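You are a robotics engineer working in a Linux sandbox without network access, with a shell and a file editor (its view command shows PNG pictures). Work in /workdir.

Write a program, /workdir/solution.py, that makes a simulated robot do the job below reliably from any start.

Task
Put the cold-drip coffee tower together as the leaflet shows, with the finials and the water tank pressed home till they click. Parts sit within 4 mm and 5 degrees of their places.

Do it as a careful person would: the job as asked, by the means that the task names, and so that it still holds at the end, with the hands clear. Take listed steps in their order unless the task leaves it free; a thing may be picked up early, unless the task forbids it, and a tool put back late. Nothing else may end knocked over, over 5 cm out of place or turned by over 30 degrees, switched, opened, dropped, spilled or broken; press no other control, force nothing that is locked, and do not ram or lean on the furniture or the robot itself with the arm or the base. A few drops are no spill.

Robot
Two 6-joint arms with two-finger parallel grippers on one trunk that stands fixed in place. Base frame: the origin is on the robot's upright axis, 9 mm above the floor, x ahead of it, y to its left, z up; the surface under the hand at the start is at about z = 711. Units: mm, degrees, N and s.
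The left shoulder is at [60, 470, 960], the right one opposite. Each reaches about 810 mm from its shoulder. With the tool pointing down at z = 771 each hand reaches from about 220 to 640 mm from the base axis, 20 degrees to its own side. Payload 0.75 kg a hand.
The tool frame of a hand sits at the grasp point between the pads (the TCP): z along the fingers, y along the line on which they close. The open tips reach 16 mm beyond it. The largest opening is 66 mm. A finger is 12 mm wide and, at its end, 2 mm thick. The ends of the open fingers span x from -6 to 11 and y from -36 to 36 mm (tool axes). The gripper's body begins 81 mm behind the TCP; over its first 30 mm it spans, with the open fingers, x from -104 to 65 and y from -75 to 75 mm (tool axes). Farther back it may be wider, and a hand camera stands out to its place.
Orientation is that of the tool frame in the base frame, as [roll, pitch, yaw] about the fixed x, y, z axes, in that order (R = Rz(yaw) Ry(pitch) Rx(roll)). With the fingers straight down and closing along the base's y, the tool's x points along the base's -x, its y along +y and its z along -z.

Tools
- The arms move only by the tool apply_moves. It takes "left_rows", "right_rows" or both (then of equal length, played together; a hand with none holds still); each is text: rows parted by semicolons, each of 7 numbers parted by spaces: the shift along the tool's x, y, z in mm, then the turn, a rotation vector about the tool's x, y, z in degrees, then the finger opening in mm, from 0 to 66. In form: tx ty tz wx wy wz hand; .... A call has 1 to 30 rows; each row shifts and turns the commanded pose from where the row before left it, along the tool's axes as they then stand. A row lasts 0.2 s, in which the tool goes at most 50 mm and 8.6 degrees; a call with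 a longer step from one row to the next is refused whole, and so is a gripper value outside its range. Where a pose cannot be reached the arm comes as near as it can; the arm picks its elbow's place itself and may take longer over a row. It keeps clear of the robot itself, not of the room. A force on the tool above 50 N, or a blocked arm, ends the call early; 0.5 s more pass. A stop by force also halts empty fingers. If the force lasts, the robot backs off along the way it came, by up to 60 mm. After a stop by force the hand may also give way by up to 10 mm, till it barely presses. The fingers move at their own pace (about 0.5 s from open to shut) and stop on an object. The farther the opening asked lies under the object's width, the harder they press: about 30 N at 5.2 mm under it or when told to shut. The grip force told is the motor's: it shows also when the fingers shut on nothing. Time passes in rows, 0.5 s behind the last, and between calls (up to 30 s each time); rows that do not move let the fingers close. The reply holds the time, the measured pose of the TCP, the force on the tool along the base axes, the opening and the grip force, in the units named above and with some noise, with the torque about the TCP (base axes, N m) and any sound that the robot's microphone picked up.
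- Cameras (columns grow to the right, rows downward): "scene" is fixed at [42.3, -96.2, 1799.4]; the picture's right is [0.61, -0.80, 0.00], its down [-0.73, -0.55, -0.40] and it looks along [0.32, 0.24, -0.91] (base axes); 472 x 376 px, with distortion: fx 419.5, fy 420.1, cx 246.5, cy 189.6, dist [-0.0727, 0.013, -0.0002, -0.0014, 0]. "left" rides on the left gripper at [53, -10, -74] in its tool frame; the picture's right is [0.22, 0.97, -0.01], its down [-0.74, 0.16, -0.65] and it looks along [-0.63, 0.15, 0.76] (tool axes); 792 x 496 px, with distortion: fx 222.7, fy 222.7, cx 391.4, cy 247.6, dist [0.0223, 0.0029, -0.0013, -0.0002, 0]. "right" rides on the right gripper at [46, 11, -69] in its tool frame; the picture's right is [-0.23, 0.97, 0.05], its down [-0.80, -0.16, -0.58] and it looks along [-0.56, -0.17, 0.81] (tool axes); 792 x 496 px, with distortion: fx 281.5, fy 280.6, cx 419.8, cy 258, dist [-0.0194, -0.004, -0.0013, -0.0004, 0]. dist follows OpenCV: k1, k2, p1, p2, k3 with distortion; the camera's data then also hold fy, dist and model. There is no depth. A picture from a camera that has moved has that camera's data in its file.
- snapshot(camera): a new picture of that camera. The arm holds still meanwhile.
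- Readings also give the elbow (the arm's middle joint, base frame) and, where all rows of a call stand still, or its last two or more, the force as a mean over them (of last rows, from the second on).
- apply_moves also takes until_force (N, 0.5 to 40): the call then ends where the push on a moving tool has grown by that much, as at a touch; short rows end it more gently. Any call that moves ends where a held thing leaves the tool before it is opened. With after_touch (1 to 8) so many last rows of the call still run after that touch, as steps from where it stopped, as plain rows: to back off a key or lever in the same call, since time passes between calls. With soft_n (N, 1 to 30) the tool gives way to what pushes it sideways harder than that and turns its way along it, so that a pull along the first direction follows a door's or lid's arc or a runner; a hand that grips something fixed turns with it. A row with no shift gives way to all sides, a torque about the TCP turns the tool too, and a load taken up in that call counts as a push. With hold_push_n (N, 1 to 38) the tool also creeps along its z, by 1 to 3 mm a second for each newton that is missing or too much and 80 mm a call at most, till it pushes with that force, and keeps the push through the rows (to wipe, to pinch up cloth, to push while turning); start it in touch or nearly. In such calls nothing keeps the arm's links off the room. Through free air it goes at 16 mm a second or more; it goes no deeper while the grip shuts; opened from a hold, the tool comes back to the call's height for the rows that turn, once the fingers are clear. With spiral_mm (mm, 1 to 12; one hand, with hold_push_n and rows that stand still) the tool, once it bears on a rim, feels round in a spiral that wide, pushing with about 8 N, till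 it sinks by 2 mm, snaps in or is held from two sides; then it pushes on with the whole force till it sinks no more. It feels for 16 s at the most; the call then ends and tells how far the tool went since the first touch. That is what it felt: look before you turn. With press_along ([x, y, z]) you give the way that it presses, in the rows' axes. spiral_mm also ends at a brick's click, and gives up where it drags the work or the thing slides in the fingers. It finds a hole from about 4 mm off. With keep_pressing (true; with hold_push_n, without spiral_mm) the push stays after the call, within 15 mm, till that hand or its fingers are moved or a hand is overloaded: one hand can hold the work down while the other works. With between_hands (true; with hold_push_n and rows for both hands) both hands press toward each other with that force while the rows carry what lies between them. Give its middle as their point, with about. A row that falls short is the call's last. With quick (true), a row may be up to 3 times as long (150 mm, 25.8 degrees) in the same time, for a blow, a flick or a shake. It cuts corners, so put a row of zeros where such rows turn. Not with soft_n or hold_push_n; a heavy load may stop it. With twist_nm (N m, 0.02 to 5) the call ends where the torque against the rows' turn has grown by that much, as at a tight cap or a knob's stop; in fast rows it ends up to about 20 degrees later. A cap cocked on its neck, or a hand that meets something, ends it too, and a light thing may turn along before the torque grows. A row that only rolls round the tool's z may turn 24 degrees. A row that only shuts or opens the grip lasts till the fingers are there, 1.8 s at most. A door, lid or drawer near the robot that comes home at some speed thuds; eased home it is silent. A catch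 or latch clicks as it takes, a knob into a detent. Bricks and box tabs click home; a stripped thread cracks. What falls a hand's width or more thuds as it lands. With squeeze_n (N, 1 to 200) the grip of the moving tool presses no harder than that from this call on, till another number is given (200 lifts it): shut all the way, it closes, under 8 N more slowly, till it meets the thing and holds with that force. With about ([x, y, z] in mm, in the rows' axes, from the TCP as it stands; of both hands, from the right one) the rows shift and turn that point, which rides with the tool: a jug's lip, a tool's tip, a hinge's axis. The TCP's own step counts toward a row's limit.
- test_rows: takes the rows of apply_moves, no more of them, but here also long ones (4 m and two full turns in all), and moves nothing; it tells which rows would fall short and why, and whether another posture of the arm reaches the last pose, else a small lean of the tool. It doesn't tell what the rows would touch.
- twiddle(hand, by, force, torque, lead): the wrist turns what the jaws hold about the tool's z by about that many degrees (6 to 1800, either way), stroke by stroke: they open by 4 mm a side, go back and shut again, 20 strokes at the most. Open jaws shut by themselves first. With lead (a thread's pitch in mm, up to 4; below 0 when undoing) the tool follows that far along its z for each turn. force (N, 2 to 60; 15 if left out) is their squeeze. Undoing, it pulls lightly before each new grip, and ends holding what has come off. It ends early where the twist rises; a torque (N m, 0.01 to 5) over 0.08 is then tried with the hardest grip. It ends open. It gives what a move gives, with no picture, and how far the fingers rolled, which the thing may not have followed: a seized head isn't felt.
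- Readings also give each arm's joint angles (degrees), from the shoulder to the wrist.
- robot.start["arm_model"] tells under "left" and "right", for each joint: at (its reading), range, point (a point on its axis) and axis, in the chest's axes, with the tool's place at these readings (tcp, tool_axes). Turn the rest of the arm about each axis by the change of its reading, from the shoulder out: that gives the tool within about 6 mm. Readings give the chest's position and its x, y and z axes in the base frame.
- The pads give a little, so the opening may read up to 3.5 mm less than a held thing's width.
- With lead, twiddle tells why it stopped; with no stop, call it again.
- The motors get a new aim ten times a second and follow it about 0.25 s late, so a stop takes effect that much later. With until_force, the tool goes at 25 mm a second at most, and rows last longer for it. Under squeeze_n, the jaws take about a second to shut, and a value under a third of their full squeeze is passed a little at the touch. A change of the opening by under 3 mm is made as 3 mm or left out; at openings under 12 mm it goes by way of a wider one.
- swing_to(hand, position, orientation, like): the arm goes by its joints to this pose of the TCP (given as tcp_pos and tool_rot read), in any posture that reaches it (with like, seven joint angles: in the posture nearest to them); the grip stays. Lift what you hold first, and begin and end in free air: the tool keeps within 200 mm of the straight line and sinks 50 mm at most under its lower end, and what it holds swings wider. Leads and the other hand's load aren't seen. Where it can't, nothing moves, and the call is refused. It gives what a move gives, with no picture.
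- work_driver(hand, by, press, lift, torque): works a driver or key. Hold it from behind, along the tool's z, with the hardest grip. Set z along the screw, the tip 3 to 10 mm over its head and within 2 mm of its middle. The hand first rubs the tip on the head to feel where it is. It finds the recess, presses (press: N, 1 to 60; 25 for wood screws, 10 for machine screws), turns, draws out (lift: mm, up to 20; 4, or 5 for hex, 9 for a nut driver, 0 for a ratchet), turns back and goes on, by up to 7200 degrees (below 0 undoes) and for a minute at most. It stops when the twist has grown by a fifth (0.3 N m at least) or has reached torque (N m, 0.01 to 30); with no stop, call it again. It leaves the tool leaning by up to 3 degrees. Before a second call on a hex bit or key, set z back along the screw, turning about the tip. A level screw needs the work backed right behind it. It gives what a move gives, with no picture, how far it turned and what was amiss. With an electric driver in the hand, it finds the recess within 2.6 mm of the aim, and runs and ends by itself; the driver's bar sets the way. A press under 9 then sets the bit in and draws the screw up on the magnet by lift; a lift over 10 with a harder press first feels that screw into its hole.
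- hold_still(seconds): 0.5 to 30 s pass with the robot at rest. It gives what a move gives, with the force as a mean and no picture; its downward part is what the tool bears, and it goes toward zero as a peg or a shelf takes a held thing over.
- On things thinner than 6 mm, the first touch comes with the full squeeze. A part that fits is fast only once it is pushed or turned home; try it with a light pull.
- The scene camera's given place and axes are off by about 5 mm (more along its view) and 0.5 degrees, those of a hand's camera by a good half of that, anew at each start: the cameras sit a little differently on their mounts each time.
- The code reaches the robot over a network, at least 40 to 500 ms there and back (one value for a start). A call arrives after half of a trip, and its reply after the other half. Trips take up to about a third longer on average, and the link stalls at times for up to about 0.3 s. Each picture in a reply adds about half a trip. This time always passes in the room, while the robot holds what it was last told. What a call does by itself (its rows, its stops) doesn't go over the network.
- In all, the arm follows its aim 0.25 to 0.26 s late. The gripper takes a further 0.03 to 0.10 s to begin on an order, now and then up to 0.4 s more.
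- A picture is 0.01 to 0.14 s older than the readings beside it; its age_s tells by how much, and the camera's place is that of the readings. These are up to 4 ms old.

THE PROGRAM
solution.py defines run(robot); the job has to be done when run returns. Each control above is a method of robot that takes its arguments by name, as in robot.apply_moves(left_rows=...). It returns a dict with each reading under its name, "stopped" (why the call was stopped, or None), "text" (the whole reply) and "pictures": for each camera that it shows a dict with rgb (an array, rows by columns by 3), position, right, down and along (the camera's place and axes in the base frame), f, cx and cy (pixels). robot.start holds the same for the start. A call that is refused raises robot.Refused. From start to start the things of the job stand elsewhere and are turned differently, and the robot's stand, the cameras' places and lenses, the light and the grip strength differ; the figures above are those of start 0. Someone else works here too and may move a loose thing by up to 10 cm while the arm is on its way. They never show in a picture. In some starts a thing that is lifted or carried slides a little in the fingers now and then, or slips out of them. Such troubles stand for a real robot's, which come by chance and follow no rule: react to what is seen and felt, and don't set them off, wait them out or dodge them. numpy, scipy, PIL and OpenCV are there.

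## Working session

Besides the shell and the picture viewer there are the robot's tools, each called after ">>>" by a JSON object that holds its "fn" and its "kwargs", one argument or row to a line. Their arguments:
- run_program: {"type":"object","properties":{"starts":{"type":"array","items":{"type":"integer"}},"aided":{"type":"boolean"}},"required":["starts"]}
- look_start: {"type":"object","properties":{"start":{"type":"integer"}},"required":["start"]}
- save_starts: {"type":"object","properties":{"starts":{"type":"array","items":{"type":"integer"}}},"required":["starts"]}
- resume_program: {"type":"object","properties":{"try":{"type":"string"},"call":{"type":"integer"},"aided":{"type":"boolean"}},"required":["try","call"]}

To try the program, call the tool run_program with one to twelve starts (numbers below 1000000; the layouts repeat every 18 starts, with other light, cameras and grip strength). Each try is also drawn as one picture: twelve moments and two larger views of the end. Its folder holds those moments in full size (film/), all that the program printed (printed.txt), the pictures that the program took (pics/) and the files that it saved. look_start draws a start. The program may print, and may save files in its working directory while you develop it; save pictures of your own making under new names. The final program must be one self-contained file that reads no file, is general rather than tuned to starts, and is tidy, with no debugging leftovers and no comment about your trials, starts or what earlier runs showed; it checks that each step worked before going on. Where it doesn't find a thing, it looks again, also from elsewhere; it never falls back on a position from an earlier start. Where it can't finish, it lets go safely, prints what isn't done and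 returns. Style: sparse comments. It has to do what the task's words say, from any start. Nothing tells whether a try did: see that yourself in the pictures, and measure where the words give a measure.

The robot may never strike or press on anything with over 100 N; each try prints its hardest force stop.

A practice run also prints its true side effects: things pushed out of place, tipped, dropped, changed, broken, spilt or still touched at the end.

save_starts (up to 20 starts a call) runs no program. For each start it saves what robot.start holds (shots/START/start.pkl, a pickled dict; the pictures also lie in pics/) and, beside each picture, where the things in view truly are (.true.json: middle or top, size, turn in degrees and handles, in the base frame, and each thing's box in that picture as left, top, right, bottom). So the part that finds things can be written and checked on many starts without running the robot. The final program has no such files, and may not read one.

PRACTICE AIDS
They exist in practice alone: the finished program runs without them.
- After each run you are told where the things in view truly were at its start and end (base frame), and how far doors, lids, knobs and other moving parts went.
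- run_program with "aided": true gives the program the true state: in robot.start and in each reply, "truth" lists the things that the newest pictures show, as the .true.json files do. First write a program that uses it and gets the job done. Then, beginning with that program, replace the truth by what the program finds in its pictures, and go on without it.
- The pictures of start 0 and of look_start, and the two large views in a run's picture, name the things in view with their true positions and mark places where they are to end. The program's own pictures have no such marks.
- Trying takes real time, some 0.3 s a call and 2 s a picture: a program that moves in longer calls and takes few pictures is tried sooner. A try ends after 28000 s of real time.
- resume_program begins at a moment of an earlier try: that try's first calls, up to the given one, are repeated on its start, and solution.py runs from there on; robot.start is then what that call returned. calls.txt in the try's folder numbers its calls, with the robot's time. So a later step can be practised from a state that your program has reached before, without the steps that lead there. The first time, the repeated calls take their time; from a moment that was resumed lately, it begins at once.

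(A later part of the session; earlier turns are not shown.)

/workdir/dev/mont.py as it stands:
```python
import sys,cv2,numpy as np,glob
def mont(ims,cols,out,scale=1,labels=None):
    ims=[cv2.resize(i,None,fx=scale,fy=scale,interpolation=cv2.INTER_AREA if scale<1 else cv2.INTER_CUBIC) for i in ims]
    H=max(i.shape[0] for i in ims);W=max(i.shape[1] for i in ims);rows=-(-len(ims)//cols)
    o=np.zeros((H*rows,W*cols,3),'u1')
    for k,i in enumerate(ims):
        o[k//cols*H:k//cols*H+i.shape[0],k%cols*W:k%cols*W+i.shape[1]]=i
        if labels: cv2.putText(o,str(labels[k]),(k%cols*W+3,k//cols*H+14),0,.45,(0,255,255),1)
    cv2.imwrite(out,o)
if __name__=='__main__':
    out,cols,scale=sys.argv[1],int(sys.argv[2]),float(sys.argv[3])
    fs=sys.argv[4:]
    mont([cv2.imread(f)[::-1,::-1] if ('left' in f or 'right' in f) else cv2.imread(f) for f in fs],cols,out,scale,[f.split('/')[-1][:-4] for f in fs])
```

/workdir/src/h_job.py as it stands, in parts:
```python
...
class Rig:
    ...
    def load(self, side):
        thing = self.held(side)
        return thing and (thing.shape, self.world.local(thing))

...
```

```bash
cd /workdir; awk '$1>480 && $1<562' runs/042_start142/calls.txt | grep -v "apply_moves" | tr '\n' ';'; echo; ls runs/042_start142/pics/*.png | awk -F/ '{print $4}' | awk -F_ '$1>480 && $1<720' | tr '\n' ' '
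```

```text
487 680.0 s snapshot;489 690.5 s swing_to;490 693.8 s swing_to;491 694.9 s hold_still;492 695.1 s snapshot;494 698.1 s snapshot;503 716.2 s swing_to;504 717.7 s swing_to;505 718.9 s hold_still;506 719.2 s snapshot;508 721.2 s snapshot;517 735.8 s swing_to;518 736.9 s hold_still;519 737.1 s snapshot;520 739.8 s swing_to;521 740.9 s hold_still;522 741.0 s snapshot;524 747.0 s swing_to;525 749.3 s swing_to;526 750.5 s hold_still;527 750.6 s snapshot;528 759.3 s swing_to;529 760.8 s swing_to;530 762.0 s hold_still;531 762.1 s snapshot;533 763.7 s snapshot;544 781.5 s swing_to;545 782.8 s swing_to;546 783.9 s hold_still;547 784.0 s snapshot;548 787.2 s swing_to;549 788.3 s hold_still;550 788.5 s snapshot;552 792.8 s swing_to;553 793.9 s hold_still;554 794.2 s snapshot;555 803.5 s swing_to;556 804.6 s hold_still;557 804.8 s snapshot;559 806.9 s snapshot;
490_left.png 491_right.png 495_left.png 496_right.png 503_right.png 507_right.png 510_right.png 514_right.png 518_right.png 520_right.png 533_right.png 538_right.png 541_right.png 553_right.png 555_right.png 567_right.png 570_right.png 575_right.png 579_right.png 581_right.png 596_right.png 599_right.png 603_right.png 606_right.png 608_right.png 622_right.png 625_right.png 629_right.png 632_right.png 634_right.png 648_right.png 651_right.png 654_right.png 657_right.png 659_right.png 674_right.png 677_right.png 680_right.png 683_right.png 685_right.png 699_right.png 703_right.png 706_right.png 709_right.png 711_right.png 
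```

>>> {"fn": "save_starts", "kwargs": {
  "starts": [1001,1003,1004,1005,1006,1007,1008,1009,1010,1011,1012,1013,1014,1015,1016,1017,1018,1033,1051,1069]
}}

```text
shots/1001: start.pkl, pics/000_scene.true.json, pics/000_right.true.json, pics/000_left.true.json
shots/1003: start.pkl, pics/000_scene.true.json, pics/000_right.true.json, pics/000_left.true.json
shots/1004: start.pkl, pics/000_scene.true.json, pics/000_right.true.json, pics/000_left.true.json
shots/1005: start.pkl, pics/000_scene.true.json, pics/000_right.true.json, pics/000_left.true.json
shots/1006: start.pkl, pics/000_scene.true.json, pics/000_right.true.json, pics/000_left.true.json
shots/1007: start.pkl, pics/000_scene.true.json, pics/000_right.true.json, pics/000_left.true.json
shots/1008: start.pkl, pics/000_scene.true.json, pics/000_right.true.json, pics/000_left.true.json
shots/1009: start.pkl, pics/000_scene.true.json, pics/000_right.true.json, pics/000_left.true.json
shots/1010: start.pkl, pics/000_scene.true.json, pics/000_right.true.json, pics/000_left.true.json
shots/1011: start.pkl, pics/000_scene.true.json, pics/000_right.true.json, pics/000_left.true.json
shots/1012: start.pkl, pics/000_scene.true.json, pics/000_right.true.json, pics/000_left.true.json
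shots/1013: start.pkl, pics/000_scene.true.json, pics/000_right.true.json, pics/000_left.true.json
shots/1014: start.pkl, pics/000_scene.true.json, pics/000_right.true.json, pics/000_left.true.json
shots/1015: start.pkl, pics/000_scene.true.json, pics/000_right.true.json, pics/000_left.true.json
shots/1016: start.pkl, pics/000_scene.true.json, pics/000_right.true.json, pics/000_left.true.json
shots/1017: start.pkl, pics/000_scene.true.json, pics/000_right.true.json, pics/000_left.true.json
shots/1018: start.pkl, pics/000_scene.true.json, pics/000_right.true.json, pics/000_left.true.json
shots/1033: start.pkl, pics/000_scene.true.json, pics/000_right.true.json, pics/000_left.true.json
start 1051: the simulator could not run this start; take another
shots/1069: start.pkl, pics/000_scene.true.json, pics/000_right.true.json, pics/000_left.true.json
```

```bash
cd /workdir; P=runs/042_start142/pics; ls $P/*.png | awk -F/ '{print $4}' | awk -F_ '$1>440 && $1<500' | tr '\n' ' '; python3 dev/mont.py v/a.png 3 0.62 $P/496_right.png $P/503_right.png $P/507_right.png $P/510_right.png $P/514_right.png $P/518_right.png $P/520_right.png $P/533_right.png $P/538_right.png $P/541_right.png $P/553_right.png $P/555_right.png
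cat > /tmp/st.py <<'E'
import json,glob,pickle,sys
for d in sorted(glob.glob('/workdir/shots/*'),key=lambda s:int(s.split('/')[-1])):
    n=int(d.split('/')[-1])
    if n<int(sys.argv[1]): continue
    T={}
    for f in glob.glob(d+'/pics/*.true.json'):
        j=json.load(open(f))
        for t in (j if isinstance(j,list) else j.get('things',[])):
            T[(t['name'],tuple(t.get('centre',t.get('top',[0]))))]=t
    s=pickle.load(open(d+'/start.pkl','rb'))
    P=[k[1] for k in T]
    print(n,n%18,[k[1] for k in T if k[0]=='tower base'],'x',min(p[0] for p in P),max(p[0] for p in P),'y',min(p[1] for p in P),max(p[1] for p in P),'L',[round(v) for v in s['left_tcp_pos']],'R',[round(v) for v in s['right_tcp_pos']])
E
python3 /tmp/st.py 0
```

```text
442_left.png 443_right.png 448_left.png 449_right.png 454_left.png 456_left.png 464_left.png 471_left.png 472_right.png 474_left.png 475_right.png 490_left.png 491_right.png 495_left.png 496_right.png 0 0 [(432.0, 189.0, 724.0)] x 253.0 543.0 y -304.0 625.0 L [387, 460, 1043] R [288, 16, 928]
1 1 [(411.0, 17.0, 732.0)] x 249.0 570.0 y -382.0 410.0 L [366, 203, 973] R [393, -142, 960]
2 2 [(342.0, -107.0, 736.0)] x 212.0 542.0 y -516.0 231.0 L [280, 76, 1068] R [310, -171, 1067]
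3 3 [(347.0, 1.0, 723.0)] x 209.0 556.0 y -396.0 425.0 L [419, 274, 959] R [338, -104, 1025]
4 4 [(401.0, 112.0, 741.0)] x 210.0 638.0 y -267.0 588.0 L [413, 324, 968] R [351, -45, 1029]
5 5 [(409.0, 161.0, 731.0)] x 225.0 624.0 y -208.0 578.0 L [344, 368, 1011] R [353, 14, 954]
6 6 [(426.0, 65.0, 732.0)] x 223.0 504.0 y -459.0 491.0 L [401, 288, 1013] R [351, -40, 988]
7 7 [(476.0, 20.0, 728.0)] x 237.0 611.0 y -423.0 412.0 L [283, 68, 1050] R [320, -152, 1053]
8 8 [(337.0, -19.0, 726.0)] x 281.0 674.0 y -477.0 411.0 L [342, 93, 1030] R [396, -206, 964]
9 9 [(403.0, 14.0, 723.0)] x 279.0 553.0 y -402.0 485.0 L [393, 299, 965] R [353, -30, 988]
10 10 [(322.0, 41.0, 737.0)] x 214.0 626.0 y -438.0 367.0 L [373, 188, 1012] R [272, -102, 1065]
11 11 [(350.0, 73.0, 735.0)] x 257.0 659.0 y -370.0 599.0 L [362, 347, 972] R [289, 13, 938]
13 13 [(366.0, -53.0, 739.0)] x 205.0 554.0 y -474.0 369.0 L [380, 174, 968] R [281, -72, 1030]
14 14 [(338.0, -3.0, 727.0)] x 209.0 588.0 y -364.0 366.0 L [437, 308, 1018] R [498, -469, 908]
15 15 [(378.0, -124.0, 723.0)] x 240.0 656.0 y -520.0 287.0 L [387, 157, 976] R [383, -167, 979]
16 16 [(362.0, 40.0, 731.0)] x 265.0 594.0 y -298.0 429.0 L [420, 318, 1063] R [288, -33, 1053]
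17 17 [(309.0, -83.0, 723.0)] x 254.0 572.0 y -503.0 343.0 L [437, 244, 985] R [274, -96, 1056]
18 0 [(432.0, 189.0, 724.0)] x 253.0 543.0 y -304.0 625.0 L [338, 323, 996] R [287, 31, 949]
19 1 [(411.0, 17.0, 732.0)] x 249.0 570.0 y -382.0 410.0 L [369, 198, 1012] R [269, -110, 1063]
20 2 [(342.0, -107.0, 736.0)] x 212.0 542.0 y -516.0 231.0 L [341, 96, 975] R [366, -201, 984]
21 3 [(347.0, 1.0, 723.0)] x 209.0 556.0 y -396.0 405.0 L [389, 287, 1024] R [341, -95, 974]
22 4 [(401.0, 112.0, 741.0)] x 210.0 638.0 y -267.0 588.0 L [383, 412, 1055] R [353, -30, 1028]
23 5 [(409.0, 161.0, 731.0)] x 225.0 624.0 y -208.0 577.0 L [406, 394, 974] R [353, -27, 969]
24 6 [(426.0, 65.0, 732.0)] x 223.0 504.0 y -459.0 491.0 L [466, 360, 1006] R [353, -30, 1025]
25 7 [(476.0, 20.0, 728.0)] x 237.0 611.0 y -423.0 412.0 L [335, 116, 1005] R [347, -233, 1032]
26 8 [(337.0, -19.0, 726.0)] x 281.0 674.0 y -477.0 411.0 L [396, 135, 974] R [374, -187, 974]
27 9 [(403.0, 14.0, 723.0)] x 279.0 553.0 y -401.0 485.0 L [358, 325, 981] R [353, -12, 970]
28 10 [(322.0, 41.0, 737.0)] x 214.0 626.0 y -438.0 367.0 L [324, 142, 1049] R [331, -126, 1057]
29 11 [(350.0, 73.0, 735.0)] x 257.0 659.0 y -370.0 599.0 L [374, 362, 1055] R [288, 25, 938]
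31 13 [(366.0, -53.0, 739.0)] x 205.0 554.0 y -474.0 369.0 L [469, 312, 971] R [347, -69, 1004]
32 14 [(338.0, -3.0, 727.0)] x 209.0 588.0 y -364.0 366.0 L [369, 335, 1016] R [498, -469, 908]
33 15 [(378.0, -124.0, 723.0)] x 240.0 640.0 y -520.0 287.0 L [397, 129, 955] R [375, -186, 1007]
34 16 [(362.0, 40.0, 731.0)] x 266.0 594.0 y -298.0 429.0 L [341, 313, 1035] R [351, -43, 1034]
35 17 [(309.0, -83.0, 723.0)] x 254.0 572.0 y -503.0 343.0 L [380, 175, 972] R [333, -121, 1000]
1001 11 [(350.0, 73.0, 735.0)] x 257.0 660.0 y -370.0 598.0 L [350, 320, 982] R [289, 14, 1037]
1003 13 [(366.0, -53.0, 739.0)] x 205.0 554.0 y -474.0 369.0 L [356, 220, 1043] R [331, -126, 1053]
1004 14 [(338.0, -3.0, 727.0)] x 209.0 588.0 y -364.0 366.0 L [403, 296, 1023] R [498, -469, 908]
1005 15 [(378.0, -124.0, 723.0)] x 240.0 640.0 y -520.0 287.0 L [341, 96, 978] R [323, -145, 1054]
1006 16 [(362.0, 40.0, 731.0)] x 266.0 594.0 y -298.0 429.0 L [484, 349, 966] R [348, -60, 987]
1007 17 [(309.0, -83.0, 723.0)] x 254.0 572.0 y -503.0 343.0 L [373, 189, 960] R [394, -139, 960]
1008 0 [(432.0, 189.0, 724.0)] x 253.0 543.0 y -304.0 576.0 L [352, 457, 997] R [289, 5, 928]
1009 1 [(411.0, 17.0, 732.0)] x 249.0 570.0 y -382.0 410.0 L [315, 163, 1061] R [398, -126, 962]
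1010 2 [(342.0, -107.0, 736.0)] x 212.0 542.0 y -516.0 231.0 L [334, 117, 1028] R [363, -207, 976]
1011 3 [(347.0, 1.0, 723.0)] x 209.0 556.0 y -396.0 437.0 L [390, 214, 965] R [343, -89, 996]
1012 4 [(401.0, 112.0, 741.0)] x 210.0 638.0 y -267.0 588.0 L [402, 327, 1015] R [352, -35, 972]
1013 5 [(409.0, 161.0, 731.0)] x 225.0 624.0 y -208.0 578.0 L [305, 389, 1046] R [288, 22, 934]
1014 6 [(426.0, 65.0, 732.0)] x 223.0 504.0 y -459.0 491.0 L [354, 221, 1028] R [288, -36, 1051]
1015 7 [(476.0, 20.0, 728.0)] x 237.0 611.0 y -423.0 412.0 L [341, 97, 990] R [357, -219, 1049]
1016 8 [(337.0, -19.0, 726.0)] x 281.0 674.0 y -477.0 411.0 L [383, 168, 965] R [361, -210, 965]
1017 9 [(403.0, 14.0, 723.0)] x 279.0 553.0 y -402.0 485.0 L [392, 337, 961] R [352, -32, 959]
1018 10 [(322.0, 42.0, 737.0)] x 214.0 626.0 y -438.0 367.0 L [392, 252, 987] R [329, -130, 987]
1033 7 [(476.0, 20.0, 728.0)] x 237.0 611.0 y -423.0 412.0 L [406, 99, 958] R [377, -182, 994]
1069 7 [(412.0, 415.0, 728.0)] x 191.0 547.0 y -28.0 807.0 L [188, 470, 913] R [187, -470, 913]
```

View /workdir/v/a.png

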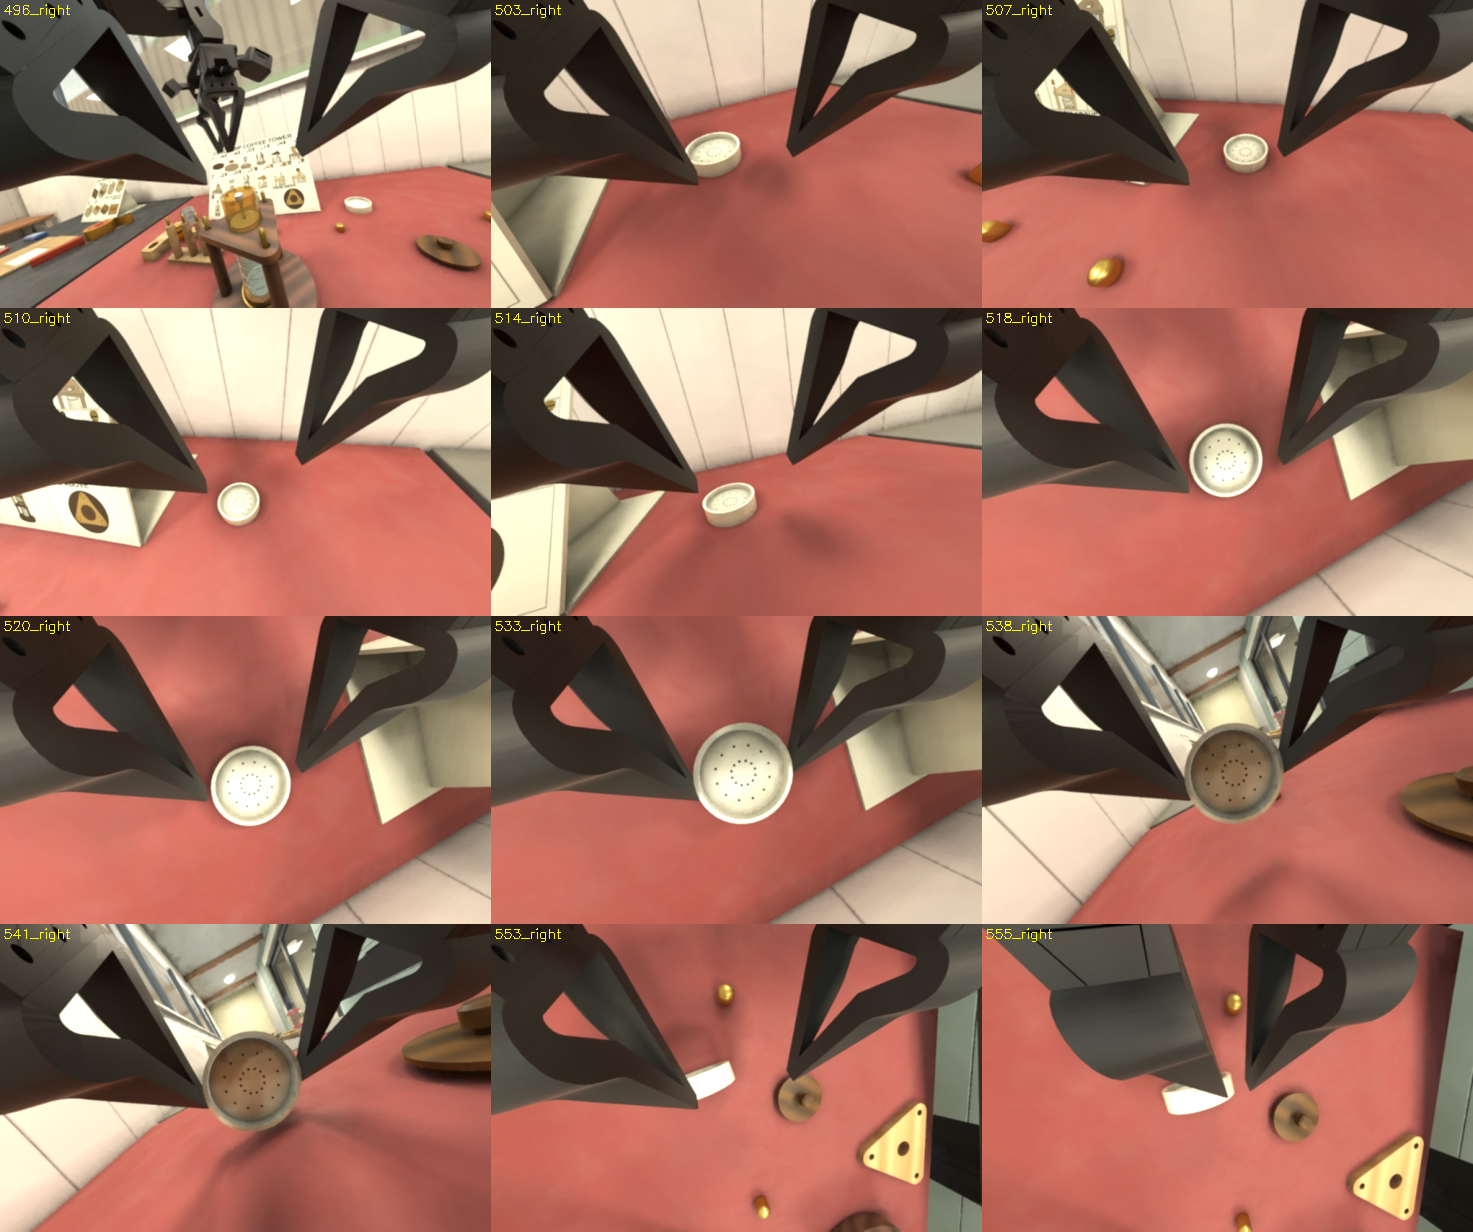

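```bash
cd /workdir; cat src/b_shapes.py
```

```text
# ---------------------------------------------------------------- shapes, at the kit's nominal size

POST_CIRCLE = 62.0
CORNERS = POST_CIRCLE * np.array([[np.cos(a), np.sin(a), 0] for a in np.radians([90, 210, 330])])
SKETCH_POINTS = 48


def circle(radius, z, centre=(0, 0, 0), step=1.5):
    a = np.linspace(0, 2 * np.pi, int(np.clip(2 * np.pi * radius / step, 8, 200)), endpoint=False)
    out = np.c_[np.cos(a), np.sin(a), 0 * a]
    return centre + out * radius + z * UP, out[:, [1, 0, 2]] * [-1, 1, 0]


def segment(a, b, step=2.0):
    a, b = np.asarray(a, float), np.asarray(b, float)
    n = max(1, int(norm(b - a) / step))
    return a + np.outer((np.arange(n) + 0.5) / n, b - a), np.tile(unit(b - a), (n, 1))


def joined(curves):
    return (np.vstack([c[0] for c in curves]), np.vstack([c[1] for c in curves]),
            np.concatenate([np.full(len(c[0]), i) for i, c in enumerate(curves)]))


def thinned(array, count):
    return array[((np.arange(count) + 0.5) * len(array) / count).astype(int)]


class Turned:
    """A solid of revolution. Its profile runs (radius, z, shows as an edge) from the foot to the top."""

    def __init__(self, profile, clear=False, lined=False, holes=None):
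        self.profile = np.array(profile, float)
        self.clear, self.rough = clear, 0.3 if clear else 0.15
        self.radius, self.height = self.profile[:, :2].max(0)
        self.middle, self.extent = UP * self.height / 2, np.hypot(self.radius, self.height / 2)
        self.curves = [circle(r, z) for r, z, shows in self.profile if shows]
        self.curves += [circle(*holes, corner) for corner in CORNERS if holes]
        sides = list(zip(self.profile[:-1, :2], self.profile[1:, :2]))
        self.walls = [(p, q) for p, q in sides if q[1] - p[1] > 1.5]
        self.linings = [(q, p) for p, q in sides if lined and p[1] - q[1] > 1.5]
        rings = np.vstack([np.linspace(p, q, int(norm(q - p) / 7) + 1, endpoint=False) for p, q in sides])
        self.cloud = np.vstack([circle(r, z, step=6)[0] for r, z in rings if r > 0])
        self.stands = self.profile[self.profile[:, 1] == 0, 0].max() > self.height / 9
        self.sketches, self.half = None, self.height

    def section(self, low, high):
        """The same solid, sketched only between two heights."""
        part = copy.copy(self)
        part.sketches, part.middle, part.half = None, UP * (low + high) / 2, (high - low) / 2
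        part.cloud = self.cloud[np.abs(self.cloud[:, 2] - part.middle[2]) <= part.half]
        return part

    def edges(self, eye):
        curves = list(self.curves)
        for (r0, z0), (r1, z1) in self.walls + self.linings:
            cosine = (r0 + (r1 - r0) * (eye[2] - z0) / (z1 - z0)) / (np.hypot(*eye[:2]) + 1e-6)
            for sign in (-1, 1):
                if abs(cosine) < 0.97:
                    out = rot_z(bearing(eye) + sign * np.arccos(cosine))[:, 0]
                    curves.append(segment(out * r0 + z0 * UP, out * r1 + z1 * UP, 1.5))
                else:
                    curves.append((np.zeros((0, 3)),) * 2)
        return joined(curves)

    def sketch(self, rots, places, eye, every):
        """A few visible edge points and tangents for each of many poses."""
        if self.sketches is None:
            self.sketches = np.array([self.seen_from(self.middle + 350 * rot_y(a)[:, 2])
                                      for a in np.radians(np.arange(4, 184, 8))])
        axis = rots[:, :, 2]
        toward = unit(eye - places - axis * self.height / 2)
        cosine = (toward * axis).sum(1)
        front = unit(toward - axis * cosine[:, None])
        chosen = self.sketches[:, :, ::every][(np.arccos(cosine) / (8 * DEG)).astype(int)]
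        return (chosen @ np.stack([front, np.cross(axis, front), axis], 1)[:, None]).transpose(1, 0, 2, 3)

    def rests(self):
        """Ways to rest on the table, upright first: (lean, height of the middle, turn after which it looks alike)."""
        outline = np.vstack([self.profile[:, :2] * [sign, 1] for sign in (1, -1)]) - [0, self.height / 2]
        hull, out = ConvexHull(outline), [(0, self.height / 2, 0)]
        reversible = np.array_equal(self.profile[::-1, 0], self.profile[:, 0])
        for ends, (nr, nz, offset) in zip(outline[hull.simplices], hull.equations):
            a, b = sorted(ends @ [nz, -nr])
            if nr > -1e-6 and -0.99 < nz < 1.5 - reversible and b - a > 10 and a < 4 and b > -4:
                out.append((arccos(-nz), -offset, 2 * np.pi * (nr > 0.1)))
        return out

    def depth(self, lean):
        """How far the solid reaches below the middle of its foot."""
        return (self.profile[:, :2] @ [np.sin(lean), -np.cos(lean)]).max()

    def seen_from(self, eye):
        points, tangents, _ = self.edges(eye)
        hidden = (self.hides(points, eye) & (not self.linings)) + 2 * (np.abs(points[:, 2] - self.middle[2]) > self.half)
        keep = thinned(np.flatnonzero(hidden == hidden.min()), SKETCH_POINTS)
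        return points[keep], tangents[keep]

    def hides(self, points, eye):
        (r0, z0), (dr, dz) = self.profile[:-1, :2].T, np.diff(self.profile[:, :2], axis=0).T
        d = unit(eye - points)
        pz, vz = points[:, 2:], d[:, 2:] + 1e-9
        aa, ab, bb = ((u[:, :2] * v[:, :2]).sum(1)[:, None] for u, v in ((d, d), (d, points), (points, points)))
        flat = dz == 0
        t = (z0[flat] - pz) / vz
        along = (np.sqrt(np.abs(aa * t * t + 2 * ab * t + bb)) - r0[flat]) / dr[flat]
        hit = ((t > 1.5) & (along > 0) & (along < 1)).any(1)
        r0, z0, dr, dz = r0[~flat], z0[~flat], dr[~flat], dz[~flat]
        m, n = dr / dz * vz, r0 - 0.03 * np.sign(dz) + dr / dz * (pz - z0)
        a, b, c = aa - m * m + 1e-12, ab - m * n, bb - n * n
        disc = b * b - a * c
        for sign in (-1, 1):
            t = (sign * np.sqrt(np.abs(disc)) - b) / a
            along = (pz + t * vz - z0) / dz
            hit |= ((disc > 0) & (t > 0.8) & (along > 0) & (along < 1)).any(1)
        return hit

    def distance(self, points):
        """Roughly how far points lie outside the solid, its hollows filled."""
        r, z = norm(points[:, :2]), points[:, 2]
        return np.min([np.maximum(r - np.interp(z, (p[1], q[1]), (p[0], q[0])), np.maximum(p[1] - z, z - q[1]))
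                       for p, q in self.walls], 0)


class Slab:
    """A convex polygon with a thickness, its corners rounded, with holes given as (radius, centre)."""

    clear, stands = False, True

    def __init__(self, corners, height, rounding=0.0, bore=0.0, holes=(), rough=0.15):
        self.corners = np.pad(np.array(corners, float)[:, :2], ((0, 0), (0, 1)))
        self.height, self.rounding, self.bore, self.rough = height, rounding, bore, rough
        self.radius = norm(self.corners).max() + rounding
        self.middle, self.extent = UP * height / 2, np.hypot(self.radius, height / 2)
        self.sides = np.roll(self.corners, -1, 0) - self.corners
        self.outward = unit(np.cross(self.sides, UP))
        top = self.rim(height) + [circle(r, height, centre) for r, centre in holes]
        self.curves = top + self.rim(0) + [segment(c, c + height * UP) for c in self.corners if not rounding]
        self.top = [thinned(a, SKETCH_POINTS) for a in joined(top)[:2]]
        span = np.arange(-self.radius, self.radius, max(8, self.radius / 16))
        face = np.array([(x, y, height) for x in span for y in span])
        self.cloud = np.vstack([joined(self.curves)[0][::3], face[self.outside(face) < 0]])

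    def rim(self, z):
        curves = [circle(self.bore, z)] if self.bore else []
        for corner, side, before, out in zip(self.corners, self.sides, np.roll(self.sides, 1, 0), self.outward):
            start = corner + out * self.rounding + z * UP
            curves.append(segment(start, start + side))
            if self.rounding:
                points, tangents = circle(self.rounding, z, corner)
                keep = ((points - corner) @ side < 0) & ((points - corner) @ before > 0)
                curves.append((points[keep], tangents[keep]))
        return curves

    def edges(self, eye):
        return joined(self.curves)

    def sketch(self, rots, places, eye, every):
        return [a[::every] @ rots.transpose(0, 2, 1) for a in self.top]

    def rests(self):
        return [(0, self.height / 2, 2 * np.pi / 3 if len(self.corners) == 3 else np.pi)]

    def depth(self, lean):
        return 0.0

    def outside(self, points):
        p = (points[..., None, :] - self.corners)[..., :2]
        along = np.clip((p * self.sides[:, :2]).sum(-1) / (self.sides ** 2).sum(1), 0, 1)
        d = norm(p - along[..., None] * self.sides[:, :2]).min(-1)
        d = np.where((p * self.outward[:, :2]).sum(-1).max(-1) < 0, -d, d) - self.rounding
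        return np.maximum(d, self.bore - norm(points[..., :2])) if self.bore else d

    def hides(self, points, eye):
        d = unit(eye - points)
        t = (np.linspace(0, self.height, 4) - points[:, 2:]) / (d[:, 2:] + 1e-9)
        return ((t > 1.5) & (self.outside(points[:, None] + t[..., None] * d[:, None]) < 0)).any(1)

    def distance(self, points):
        return np.maximum(self.outside(points), np.abs(points[:, 2] - self.height / 2) - self.height / 2)


def board(length, width, height):
    return Slab(np.array([(1, 1), (-1, 1), (-1, -1), (1, -1)]) * [length / 2, width / 2], height, rough=0.6)


def shelf(bore):
    return Slab(CORNERS, 10, 15, bore, [(4.6, corner) for corner in CORNERS])


SHAPES = {
    "base": Turned([(0, 0, 0), (82, 0, 1), (82, 22, 1), (34.4, 22, 0), (34.4, 25, 1), (31.5, 25, 1), (31.5, 22, 0),
                    (0, 22, 0)], holes=(5.9, 22)),
    "coaster": Turned([(0, 0, 0), (30, 0, 1), (30, 12, 1), (0, 12, 0)]),
    "beaker": Turned([(0, 0, 0), (28, 0, 0), *((28, ring + edge, 1) for ring in (22.7, 37.7, 52.7) for edge in (-0.7, 0.7)),
                      (28, 74, 1), (25.5, 74, 1), (25.5, 5, 1), (0, 5, 0)], clear=True),
    "long post": Turned([(0, 0, 0), (5.2, 0, 1), (5.2, 15.3, 0), (10, 15.3, 1), (10, 120.3, 1), (4, 120.3, 1),
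                         (4, 149.5, 0), (1.5, 153, 1), (0, 153, 0)]),
    "filter shelf": shelf(21.5),
    "cup": Turned([(0, 0, 0), (20.3, 0, 1), (20.3, 18, 0), (27, 18, 1), (27, 66, 1), (24, 66, 1), (24, 21.5, 0),
                   (0, 21.5, 0)], clear=True),
    "sieve": Turned([(0, 0, 0), (22.4, 0, 1), (22.4, 2, 1), (3, 2, 0), (3, 31.5, 0), (6.5, 31.5, 1), (6.5, 41.5, 1),
                     (5, 43.5, 1), (0, 43.5, 0)]),
    "spreader": Turned([(0, 0, 0), (30, 0, 1), (30, 16.8, 1), (27.5, 16.8, 1), (27.5, 9, 0), (0, 9, 0)]),
    "short post": Turned([(0, 0, 0), (4.5, 0, 1), (10, 0, 1), (10, 87.5, 1), (4, 87.5, 1), (4, 106.5, 0),
                          (1.5, 110, 1), (0, 110, 0)]),
    "valve shelf": shelf(12.3),
    "finial": Turned([(0, 0, 0), (4.7, 0, 1), (9, 0, 1), (9, 15, 0), (7.2, 17.7, 1), (0, 17.7, 0)]),
    "valve": Turned([(0, 0, 0), (2, 0, 1), (4, 7, 0), (4, 16, 0), (11.3, 17, 1), (11.3, 26, 0), (16.8, 26, 1),
                     (16.8, 35.6, 1), (16.8, 41.5, 1), (16.8, 48, 1), (9.6, 48, 1), (9, 34, 0), (0, 34, 0)]),
    "tank": Turned([(0, 0, 0), (8.5, 0, 1), (8.5, 14, 0), (14.5, 14, 0), (28.5, 28, 0), (28.5, 87, 0), (26, 87, 1),
                    (26, 28, 1), (6.5, 14, 1), (6.5, 0.1, 0), (0, 0.1, 0)], clear=True, lined=True),
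    "lid": Turned([(0, 0, 0), (24, 0, 0), (24, 5, 0), (30, 5, 1), (30, 10, 1), (4.7, 10, 0), (4.7, 16, 0), (8, 16, 1),
                   (8, 25.3, 1), (5.8, 28, 1), (0, 28, 0)]),
}
FIXTURES = {"long rack": (151.5, 40.3, 23.5), "short rack": (151.5, 40, 9), "stand": (130.5, 46, 32), "leaflet": (300, 420, 2)}
PEG = Turned([(0, 0, 0), (4, 0, 1), (4, 20, 1), (0, 20, 0)])


class Convex:
    def __init__(self, corners):
        self.corners = np.array(corners, float)
        self.planes = np.unique(ConvexHull(self.corners).equations.round(3), axis=0)
        self.middle = (self.corners.min(0) + self.corners.max(0)) / 2
        self.extent = norm(self.corners - self.middle).max()
        self.cloud = np.vstack([self.corners] + [segment(a, b, 20)[0] for a, b in itertools.combinations(self.corners, 2)])

    def distance(self, points):
        return (points @ self.planes[:, :3].T + self.planes[:, 3]).max(-1)

    def depth(self, eye, rays, margin):
        rate = rays @ self.planes[:, :3].T + 1e-9
        t = (margin - self.planes[:, :3] @ eye - self.planes[:, 3]) / rate
        enter = np.where(rate < 0, t, 0).max(-1).clip(0)
        return np.where(enter < np.where(rate > 0, t, np.inf).min(-1), enter, 1e4)


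def block(x, y, z):
    return Convex(list(itertools.product(x, y, z)))


# The finger on the tool's +y side, with the grip shut.
FINGER = [Convex([(4, 0.5, 17), (-5, -0.3, 15), (4, 2, 17), (-5, 2, 15), (15, 6, -38), (15, 24, -37),
                  (-30, 7, -53), (-24, 24, -37), (-30, 26, -53)]),
          Convex([(x, y, z) for y in (7, 27) for x, z in
                  ((15, -39), (22, -47), (23, -53), (18, -59), (-28, -59), (-30, -53))]),
          block((-23, 15), (8, 27), (-58, -90))]
PALM = [block((-28, 28), (-77, 77), (-111, -80)), block((20, 68), (-32, 32), (-102, -68)),
        Convex([(x, y, z) for y in (-25, 25) for x, z in ((-20, -81), (-80, -83), (-128, -104), (-128, -152), (-20, -152))]),
        block((-42, 38), (-40, 40), (-228, -108))]
LINK = block((-28, 28), (-35, 35), (-30, 325))
# The plate that carries the arms juts out over the table, and the robot keeps its hands a margin away from it.
PLATE_EDGE, PLATE_MARGIN = 170, 14
PLATE = block((-300, PLATE_EDGE), (-600, 600), (768, 833))
BODY = [PLATE] + [block((x - 65, x + 65), (y - 65, y + 65), (833, z + 40)) for x, y, z in SHOULDER.values()]


def hand_solids(tool, opening):
    jaws = [tool @ frame(np.diag([1, sign, 1]), [0, sign * opening / 2, 0]) for sign in (1, -1)]
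    return [(solid, jaw) for jaw in jaws for solid in FINGER] + [(solid, tool) for solid in PALM]


def link_solids(side, q):
    _, points, _ = chain(side, q)
    return [(LINK, frame(rot_z(q[0]) @ rot_y(q[1] + bend), start)) for start, bend in
            ((points[1], ELBOW_BEND), (points[2], q[2]))]
```

```bash
cd /workdir; cat src/e_world.py; cat src/c_view.py
```

```text
# ---------------------------------------------------------------- what is where

SCALE, TABLE = 0, 1
ARM_STATES = {"left": np.arange(2, 19), "right": np.arange(19, 36)}
# Joint offsets, shift and tilt of the arm's foot, shift and turn of its camera.
ARM_DOUBT = np.r_[np.radians([0.8, 0.5, 0.5, 2.5, 1.3, 2.7]), 4, 3, 1.5, [0.3 * DEG] * 2, 3, 3, 3, [0.2 * DEG] * 3]
VIEW_DOUBT = np.r_[[0.2] * 3, [0.07 * DEG] * 3]


def doubt(shift, rise, tilt, spin):
    return np.array([shift, shift, rise, tilt * DEG, tilt * DEG, spin * DEG])


class Thing:
    """A part or fixture. Its states are small motions from its anchor, which rides with the hand that holds it."""

    def __init__(self, kind, shape, index):
        self.kind, self.shape, self.index = kind, shape, index
        self.anchor, self.lean, self.failed, self.waits = np.eye(4), 0.0, [], []
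        self.hand = self.grasp = self.seat = self.felt_at = None
        self.built = self.vouched = False


class Outline:
    """The edge points that a view should show, and how they move with the world's states."""

    def __init__(self, world, view, things, spacing=4):
        world.aim(view)
        self.view = view
        poses = {thing: world.pose(thing, view.postures) for thing in world.things}
        parts = [self.trace(thing, poses[thing], world.scale, spacing) for thing in things]
        points, tangents, curve = (np.concatenate(column) for column in zip(*parts))
        owner = np.repeat(np.arange(len(things)), [len(part[0]) for part in parts])
        uv = view.project(points)
        normals = view.normals(points, tangents, uv)
        seen = np.flatnonzero(~world.hidden(points, view.eye, poses))
        # Where the edges of two things run together, neither can claim what the picture shows.
        pairs = seen[cKDTree(np.c_[uv, 8 * normals * normals[:, :1]][seen]).query_pairs(2.8, output_type="ndarray")]
        seen = np.setdiff1d(seen, pairs[owner[pairs[:, 0]] != owner[pairs[:, 1]]])
        points, self.uv, self.normals, self.owner = points[seen], uv[seen], normals[seen], owner[seen]
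        slope = (view.project(points[:, None] + 0.05 * np.eye(3)) - self.uv[:, None]).transpose(0, 2, 1) / 0.05
        wrench = np.dstack([slope, np.cross(points[:, None], slope)])
        camera = world.camera_motion(view)
        self.motion = np.zeros((len(points), 2, len(world.x) + 6))
        for i in np.unique(self.owner):
            rows, thing = self.owner == i, things[i]
            self.motion[rows, :, :-6] = wrench[rows] @ (world.thing_motion(thing, view.postures) - camera)
            self.motion[rows, :, SCALE] = (slope[rows] * (points[rows] - poses[thing][:3, 3])[:, None]).sum(2) / world.scale
            if thing.hand != view.side:
                self.motion[rows, :, -6:] = -wrench[rows] @ lever(-view.eye)
        _, group, count = np.unique(self.owner * 100 + curve[seen], return_inverse=True, return_counts=True)
        self.pixels = norm((slope * self.normals[..., None]).sum(1))
        rough = np.array([thing.shape.rough for thing in things])[self.owner]
        self.weight = 1 / ((0.4 ** 2 + (rough * self.pixels) ** 2) * (1 + count[group] / 12))

    def trace(self, thing, pose, scale, spacing):
        points, tangents, curve = thing.shape.edges(unapply(pose, self.view.eye) / scale)
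        points = apply(pose, points * scale)
        uv = self.view.project(points)
        length = np.cumsum(np.r_[0, spacing, np.minimum(norm(np.diff(uv, axis=0)), spacing)])
        keep = (np.diff(length // spacing) > 0) & self.view.shows(points, uv)
        return points[keep], tangents[keep] @ pose[:3, :3].T, curve[keep]

    def measure(self, reach):
        self.offsets, self.strengths = self.view.crossings(self.uv, self.normals, reach)
        rows = (self.motion * self.normals[..., None]).sum(1)
        self.columns = np.flatnonzero(rows[:, :-6].any(0))
        self.rows, self.motion = np.c_[rows[:, self.columns], rows[:, -6:]], None

    def match(self, step, gate):
        """Each point's distance to its likeliest edge, and how much to trust it."""
        miss = self.offsets - (self.rows @ step)[:, None]
        best = (np.minimum(self.strengths, 10) ** 0.7 * np.exp(-0.5 * (miss / gate) ** 2)).argmax(1)[:, None]
        miss, strength = (np.take_along_axis(a, best, 1)[:, 0] for a in (miss, self.strengths))
        return miss, strength ** 2 / (strength ** 2 + 9) / (1 + (1.3 * miss / gate) ** 2) ** 2


class World:
    """One Gaussian belief over the kit's scale, the table, the arms' errors and every thing's pose."""

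    def __init__(self, arms):
        self.arms, self.things, self.shunned, self.doubted = arms, [], [], []
        self.casts = {side: np.zeros(3) for side in arms}
        self.mean = np.r_[1.01, 719, np.zeros(34)]
        self.cov = np.diag(np.r_[0.05, 8, ARM_DOUBT, ARM_DOUBT] ** 2)
        self.x, self.posterior = self.mean.copy(), self.cov

    @property
    def scale(self):
        return self.x[SCALE]

    @property
    def table(self):
        return self.x[TABLE]

    def all(self, kind):
        return [thing for thing in self.things if thing.kind == kind]

    def postures(self):
        return {side: arm.q for side, arm in self.arms.items()}

    def shape(self, kind):
        return SHAPES.get(kind) or board(*np.divide(FIXTURES[kind], self.scale if kind == "leaflet" else 1))

    def add(self, kind):
        self.things.append(Thing(kind, self.shape(kind), len(self.x) + np.arange(6)))
        self.mean, self.x, self.cov = (np.pad(a, (0, 6)) for a in (self.mean, self.x, self.cov))
        return self.things[-1]

    def put(self, thing, pose, sigmas, hand=None, on=None):
        """Forgets where a thing was. It now is about at pose: in a hand, on another thing or on the table."""
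        thing.anchor, thing.hand = pose, hand
        tie = np.zeros((6, len(self.x)))
        if on:
            arm = pose[:3, 3] - self.pose(on)[:3, 3]
            tie[:, on.index], tie[:3, SCALE] = lever(arm), arm / self.scale
        elif not hand:
            tie[2, [SCALE, TABLE]] = (pose[2, 3] - self.table) / self.scale, 1
        i, shared = thing.index, tie @ self.cov
        self.x[i], self.mean[i] = 0, tie @ (self.mean - self.x)
        self.cov[i], self.cov[:, i] = shared, shared.T
        self.cov[np.ix_(i, i)] = shared @ tie.T + np.diag(sigmas ** 2)

    def carry(self, things, motion):
        for thing in things:
            thing.anchor = motion @ self.local(thing)
            self.x[thing.index] = self.mean[thing.index] = 0

    def loosen(self, index, sigmas):
        self.cov[index, index] += np.square(sigmas)

    def jolt(self, things, sigmas, about=None):
        """Allows for things having moved as one, turning about a point or else the first one's foot."""
        about = self.local(things[0])[:3, 3] if about is None else about
        motion = np.zeros((len(self.x), 6))
        for thing in things:
            motion[thing.index] = lever(self.local(thing)[:3, 3] - about) * sigmas
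        self.cov = self.cov + motion @ motion.T

    def commit(self):
        self.mean, self.cov = self.x.copy(), self.posterior

    def revert(self):
        self.x = self.mean.copy()

    def footing(self, side):
        errors = self.x[ARM_STATES[side]]
        return frame(turn([*errors[9:11], 0]), SHOULDER[side] + errors[6:9]) @ frame(None, -SHOULDER[side])

    def tool(self, side, q=None):
        q = self.arms[side].q if q is None else q
        return self.footing(side) @ chain(side, q + self.x[ARM_STATES[side][:6]])[0]

    def joints(self, side, pose, near=np.zeros(6)):
        return joints(side, inverse(self.footing(side)) @ pose, near) - self.x[ARM_STATES[side][:6]]

    def mount(self, side):
        return nudged(self.arms[side].mount, self.x[ARM_STATES[side][11:]])

    def local(self, thing):
        return nudged(thing.anchor, self.x[thing.index])

    def pose(self, thing, postures=None):
        if thing.hand:
            return self.tool(thing.hand, (postures or self.postures())[thing.hand]) @ self.local(thing)
        return self.local(thing)

    def cloud(self, thing):
        return apply(self.pose(thing), thing.shape.cloud * self.scale)

    def middle(self, thing):
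        return apply(self.pose(thing), thing.shape.middle * self.scale)

    def aim(self, view):
        view.pose = nudged(self.tool(view.side, view.postures[view.side]) @ self.mount(view.side), view.slack)

    def tool_motion(self, side, q):
        """The tool's twist about the base origin for a unit change of each state."""
        out, i = np.zeros((6, len(self.x))), ARM_STATES[side]
        _, points, axes = chain(side, q + self.x[i[:6]])
        out[:, i[:6]] = np.vstack([np.cross(points, axes).T, axes.T])
        out[:, i[6:11]] = lever(-SHOULDER[side])[:, :5]
        return out

    def rider_motion(self, side, q, local, index):
        tool, out = self.tool(side, q), self.tool_motion(side, q)
        out[:, index] = lever(-apply(tool, local[:3, 3])) @ np.kron(np.eye(2), tool[:3, :3])
        return out

    def camera_motion(self, view):
        side = view.side
        return self.rider_motion(side, view.postures[side], self.mount(side), ARM_STATES[side][11:])

    def thing_motion(self, thing, postures):
        if thing.hand:
            return self.rider_motion(thing.hand, postures[thing.hand], self.local(thing), thing.index)
        out = np.zeros((6, len(self.x)))
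        out[:, thing.index] = lever(-self.local(thing)[:3, 3])
        return out

    def hidden(self, points, eye, poses):
        out, rays = np.zeros(len(points), bool), unit(points - eye)
        for thing, pose in poses.items():
            shape = thing.shape
            middle = apply(pose, shape.middle * self.scale) - eye
            near = ~out & ((rays @ middle).clip(0) ** 2 >= middle @ middle - (shape.extent * self.scale) ** 2)
            if near.any() and not shape.clear:
                out[near] = shape.hides(unapply(pose, points[near]) / self.scale, unapply(pose, eye) / self.scale)
        return out

    def view(self, side, picture):
        arm, postures = self.arms[side], self.postures()
        postures[side] = arm.joints_at(camera_pose(picture) @ inverse(arm.mount))
        view = View(side, picture, postures)
        self.aim(view)
        rays = view.rays(4)
        margin = 2 + np.sqrt(np.diag(self.cov)[ARM_STATES[side][11:14]].mean())
        depth = PLATE.depth(view.eye, rays, 4)
        for hand, q in postures.items():
            solids = hand_solids(self.tool(hand, q), self.arms[hand].width)
            for solid, pose in solids[:2 * len(FINGER)] if hand == side else solids + link_solids(hand, q):
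                depth = np.minimum(depth, solid.depth(unapply(pose, view.eye), rays @ pose[:3, :3], margin))
        view.robot_depth = np.pad(depth[2:-2, 2:-2], 2).astype(np.float32)
        return view

    def support(self, views, things, blur):
        """For each thing, the sum of edge support along its outline, and how many points of that are seen from near."""
        total = np.zeros((2, len(things)))
        for view in views:
            outline = Outline(self, view, things)
            near = outline.pixels > 0.6
            for row, values in zip(total, (view.support(outline.uv, outline.normals, blur) * near, near)):
                row += np.bincount(outline.owner, values, len(things))
        return total

    def search(self, views, things, cov, rng):
        """Moves the states, within their doubt, to where the things' outlines lie on edges."""
        outlines = [o for o in (Outline(self, view, things, 6) for view in views) if len(o.uv)]
        if not outlines:
            return
        root = np.linalg.cholesky(cov)
        spread = [o.motion[..., :-6] @ root for o in outlines]
        count = sum(len(s) for s in spread)
        _, size, ways = np.linalg.svd(np.vstack(spread).reshape(2 * count, -1), full_matrices=False)
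        size, ways = size[:7] / np.sqrt(count) + 1e-6, ways[:7]
        best = np.zeros((1, len(ways)))
        for blur, scatter, tries in ((5, np.inf, 3000), (3, 4, 1000), (3, 2, 600), (1.5, 1.2, 600), (1.5, 0.6, 300)):
            if blur > max(1.5, size[0]):
                continue
            step = 1.3 if len(best) == 1 else np.minimum(0.8, scatter / size)
            guesses = np.vstack([best, np.resize(best, (tries, len(ways))) + rng.normal(size=(tries, len(ways))) * step])
            score = sum(o.view.support(o.uv + np.tensordot(guesses, s @ ways.T, (1, 2)), o.normals, blur).sum(1)
                        for o, s in zip(outlines, spread)) / count - 0.003 * (guesses ** 2).sum(1)
            best = guesses[np.argsort(-score)[:20]]
        self.x = self.x + root @ (best[0] @ ways)

    def fit(self, views, things, gates=(2.5, 1.5, 1.0)):
        """Fits all states to the edges. Tells for each thing how much of its outline matched, of how many points."""
        n = len(self.x)
        prior = block_diag(np.linalg.inv(self.cov), *[np.diag(VIEW_DOUBT ** -2)] * len(views))
        for gate in gates:
            outlines = []
            for k, view in enumerate(views):
                outline = Outline(self, view, things)
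                if len(outline.uv):
                    outline.measure(2 * gate + 1)
                    outlines.append((outline, np.r_[outline.columns, n + 6 * k + np.arange(6)]))
            so_far = np.concatenate([self.x - self.mean] + [view.slack for view in views])
            step = np.zeros(len(so_far))
            for _ in range(5):
                info, pull = prior.copy(), -prior @ (so_far + step)
                matched, count = np.zeros((2, len(things)))
                for outline, i in outlines:
                    miss, trust = outline.match(step[i], gate)
                    weighted = outline.rows.T * trust * outline.weight
                    info[np.ix_(i, i)] += weighted @ outline.rows
                    pull[i] += weighted @ miss
                    matched += np.bincount(outline.owner, trust, len(things))
                    count += np.bincount(outline.owner, None, len(things))
                step += np.linalg.solve(info, pull)
            self.x = self.x + step[:n]
            for view, change in zip(views, step[n:].reshape(-1, 6)):
                view.slack = view.slack + change
                self.aim(view)
        cov = np.linalg.inv(info)[:n, :n]
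        self.posterior = (cov + cov.T) / 2
        return {thing: (m / max(c, 1), c) for thing, m, c in zip(things, matched, count)}


# ---------------------------------------------------------------- pictures

TONES = np.array([[0.58, 0.58, 0.58], [1.0, -1.0, 0], [0.58, 0.58, -1.16]], np.float32)


def camera_pose(picture):
    u, _, v = np.linalg.svd(np.array([picture["right"], picture["down"], picture["along"]]).T)
    return frame(u @ v, picture["position"])


def sample(image, uv, method=cv2.INTER_LINEAR):
    flat = uv.reshape(-1, 2).astype(np.float32)
    flat = np.vstack([flat, np.zeros((-len(flat) % 1024 or 1024, 2), np.float32)]).reshape(-1, 1024, 2)
    out = cv2.remap(image, flat, None, method, borderMode=cv2.BORDER_REPLICATE).reshape(-1, *image.shape[2:])
    return out[:uv.size // 2].reshape(uv.shape[:-1] + image.shape[2:])


class View:
    """One picture from a hand camera, its lens and its edges."""

    def __init__(self, side, picture, postures):
        self.side, self.postures = side, postures
        self.pose = camera_pose(picture)
        self.slack = np.zeros(6)
        self.rgb = np.ascontiguousarray(picture["rgb"], np.uint8)
        self.size = np.array(self.rgb.shape[1::-1])
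        self.focal = np.array([picture["f"], picture.get("fy", picture["f"])])
        self.centre = np.array([picture["cx"], picture["cy"]])
        self.dist = np.array(picture.get("dist", np.zeros(5)), float)
        self.lens = np.r_[self.focal, self.centre, self.dist, 1.3 * norm(self.size / 2 / self.focal) ** 2].tolist()
        self.robot_depth = None
        self.claimed = np.zeros(self.rgb.shape[:2], np.uint8)
        self.noise, thin = self.thin_edges()
        self.fields = {0: thin}

    @property
    def eye(self):
        return self.pose[:3, 3]

    def project(self, points):
        back = inverse(self.pose).astype(points.dtype)
        x, y, z = back[:3, :3] @ points.reshape(-1, 3).T + back[:3, 3:]
        z = np.maximum(z, 1e-3)
        x, y = (x / z).clip(-2.6, 2.6), (y / z).clip(-1.8, 1.8)
        fx, fy, cx, cy, k1, k2, p1, p2, k3, rim = self.lens
        r2 = x * x + y * y
        limited = np.minimum(r2, rim)
        k = 1 + limited * (k1 + limited * (k2 + limited * k3)) + 2 * (p1 * y + p2 * x)
        return np.stack([(x * k + p2 * r2) * fx + cx, (y * k + p1 * r2) * fy + cy], -1).reshape(*points.shape[:-1], 2)

    def rays(self, step):
        grid = np.dstack(np.meshgrid(*(np.arange(0.0, n + step, step) for n in self.size)))
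        flat = cv2.undistortPoints(((grid - self.centre) / self.focal).reshape(-1, 1, 2), np.eye(3), self.dist)
        return unit(np.dstack([flat.reshape(grid.shape), np.ones(grid.shape[:2])])) @ self.pose[:3, :3].T

    def shows(self, points, uv):
        return norm(points - self.eye.astype(points.dtype)) < sample(self.robot_depth, uv / 4, cv2.INTER_NEAREST)

    def unclaimed(self, uv):
        return sample(self.claimed, uv, cv2.INTER_NEAREST) == 0

    def busy(self):
        """At a quarter of the picture's size, where there are clear edges that nothing has claimed."""
        strong = cv2.inRange(self.fields[0], (78, 78), (178, 178)) == self.claimed
        return cv2.dilate(strong.astype(np.uint8), np.ones((5, 5), np.uint8))[::4, ::4].astype(np.float32)

    def normals(self, points, tangents, uv):
        along = unit(self.project(points + 0.2 * tangents) - uv)
        return np.stack([along[..., 1], -along[..., 0]], -1)

    def thin_edges(self):
        """The picture's grain, and its edges as (cos, sin) of twice their normal's angle."""
        image = cv2.GaussianBlur(cv2.transform(16 * np.sqrt(self.rgb + np.float32(12)), TONES), (0, 0), 0.7)
        gx, gy = (cv2.Scharr(image, -1, *d, scale=1 / 32) for d in ((1, 0), (0, 1)))
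        xx, yy, xy = (cv2.transform(a * b, np.ones((1, 3))) for a, b in ((gx, gx), (gy, gy), (gx, gy)))
        lit = image[..., 0] >= np.median(image[::4, ::4, 0])
        noise = max(0.6, np.sqrt(np.percentile((xx + yy)[lit][::7], 35)))
        field = cv2.GaussianBlur(np.dstack([xx - yy, 2 * xy]), (0, 0), 0.6) / np.float32(noise ** 2)
        power, angle = cv2.cartToPolar(field[..., 0], field[..., 1])
        grid = np.dstack(np.meshgrid(*(np.arange(n, dtype=np.float32) for n in self.size)))
        step = np.dstack([np.cos(angle / 2), np.sin(angle / 2)])
        ridge = (power >= sample(power, grid + step)) & (power >= sample(power, grid - step))
        return noise, (128.5 + 127 * field * (ridge / (power + 12))[..., None]).astype(np.uint8)

    def support(self, uv, normals, blur):
        """From -1 to 1: how well edges within about blur pixels agree with these normals."""
        if blur not in self.fields:
            field = cv2.GaussianBlur(self.fields[0] - np.float32(128), (0, 0), blur) * (2.5 * blur)
            size = cv2.magnitude(field[..., 0], field[..., 1]) / 127
            self.fields[blur] = (128.5 + field / np.maximum(1, size)[..., None]).astype(np.uint8)
        field = (sample(self.fields[blur], uv) - np.float32(128)) / 127
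        nx, ny = normals[..., 0], normals[..., 1]
        return field[..., 0] * (nx * nx - ny * ny) + field[..., 1] * 2 * nx * ny

    def crossings(self, uv, normals, reach, keep=4):
        """Offsets and strengths of the edges that cross each normal."""
        offsets = np.arange(-reach - 1.25, reach + 1.3, 0.5)
        tangents = normals[:, ::-1] * [1, -1]
        at = (uv[:, None, None] + offsets[:, None, None] * normals[:, None, None]
              + np.array([-1.8, -0.6, 0.6, 1.8])[:, None] * tangents[:, None, None])
        strip = sample(cv2.GaussianBlur(self.rgb.astype(np.float32), (0, 0), 0.6), at) @ TONES.T
        profile = strip.mean(2)
        across = norm(profile[:, 3:] - profile[:, :-3]) / 1.5
        along = norm(strip[:, 2:-3, 3] - strip[:, 2:-3, 0]) / 3.6
        gain = 8 / np.sqrt(profile[:, 2:-3, 0] / 1.74 + 12) / self.noise
        a, b, c = across[:, :-2], across[:, 1:-1], across[:, 2:]
        strength = b * gain
        strength *= (b > a) & (b >= c) & (strength > 1.6) & (along * gain < 0.35 * strength + 0.7)
        place = offsets[2:-3] + 0.25 + 0.25 * (a - c) / np.minimum(a - 2 * b + c, -1e-6) * (strength > 0)
        best = np.argsort(-np.minimum(strength, 6) / (2 + np.abs(place)), axis=1)[:, :keep]
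        return np.take_along_axis(place, best, 1), np.take_along_axis(strength, best, 1)
```

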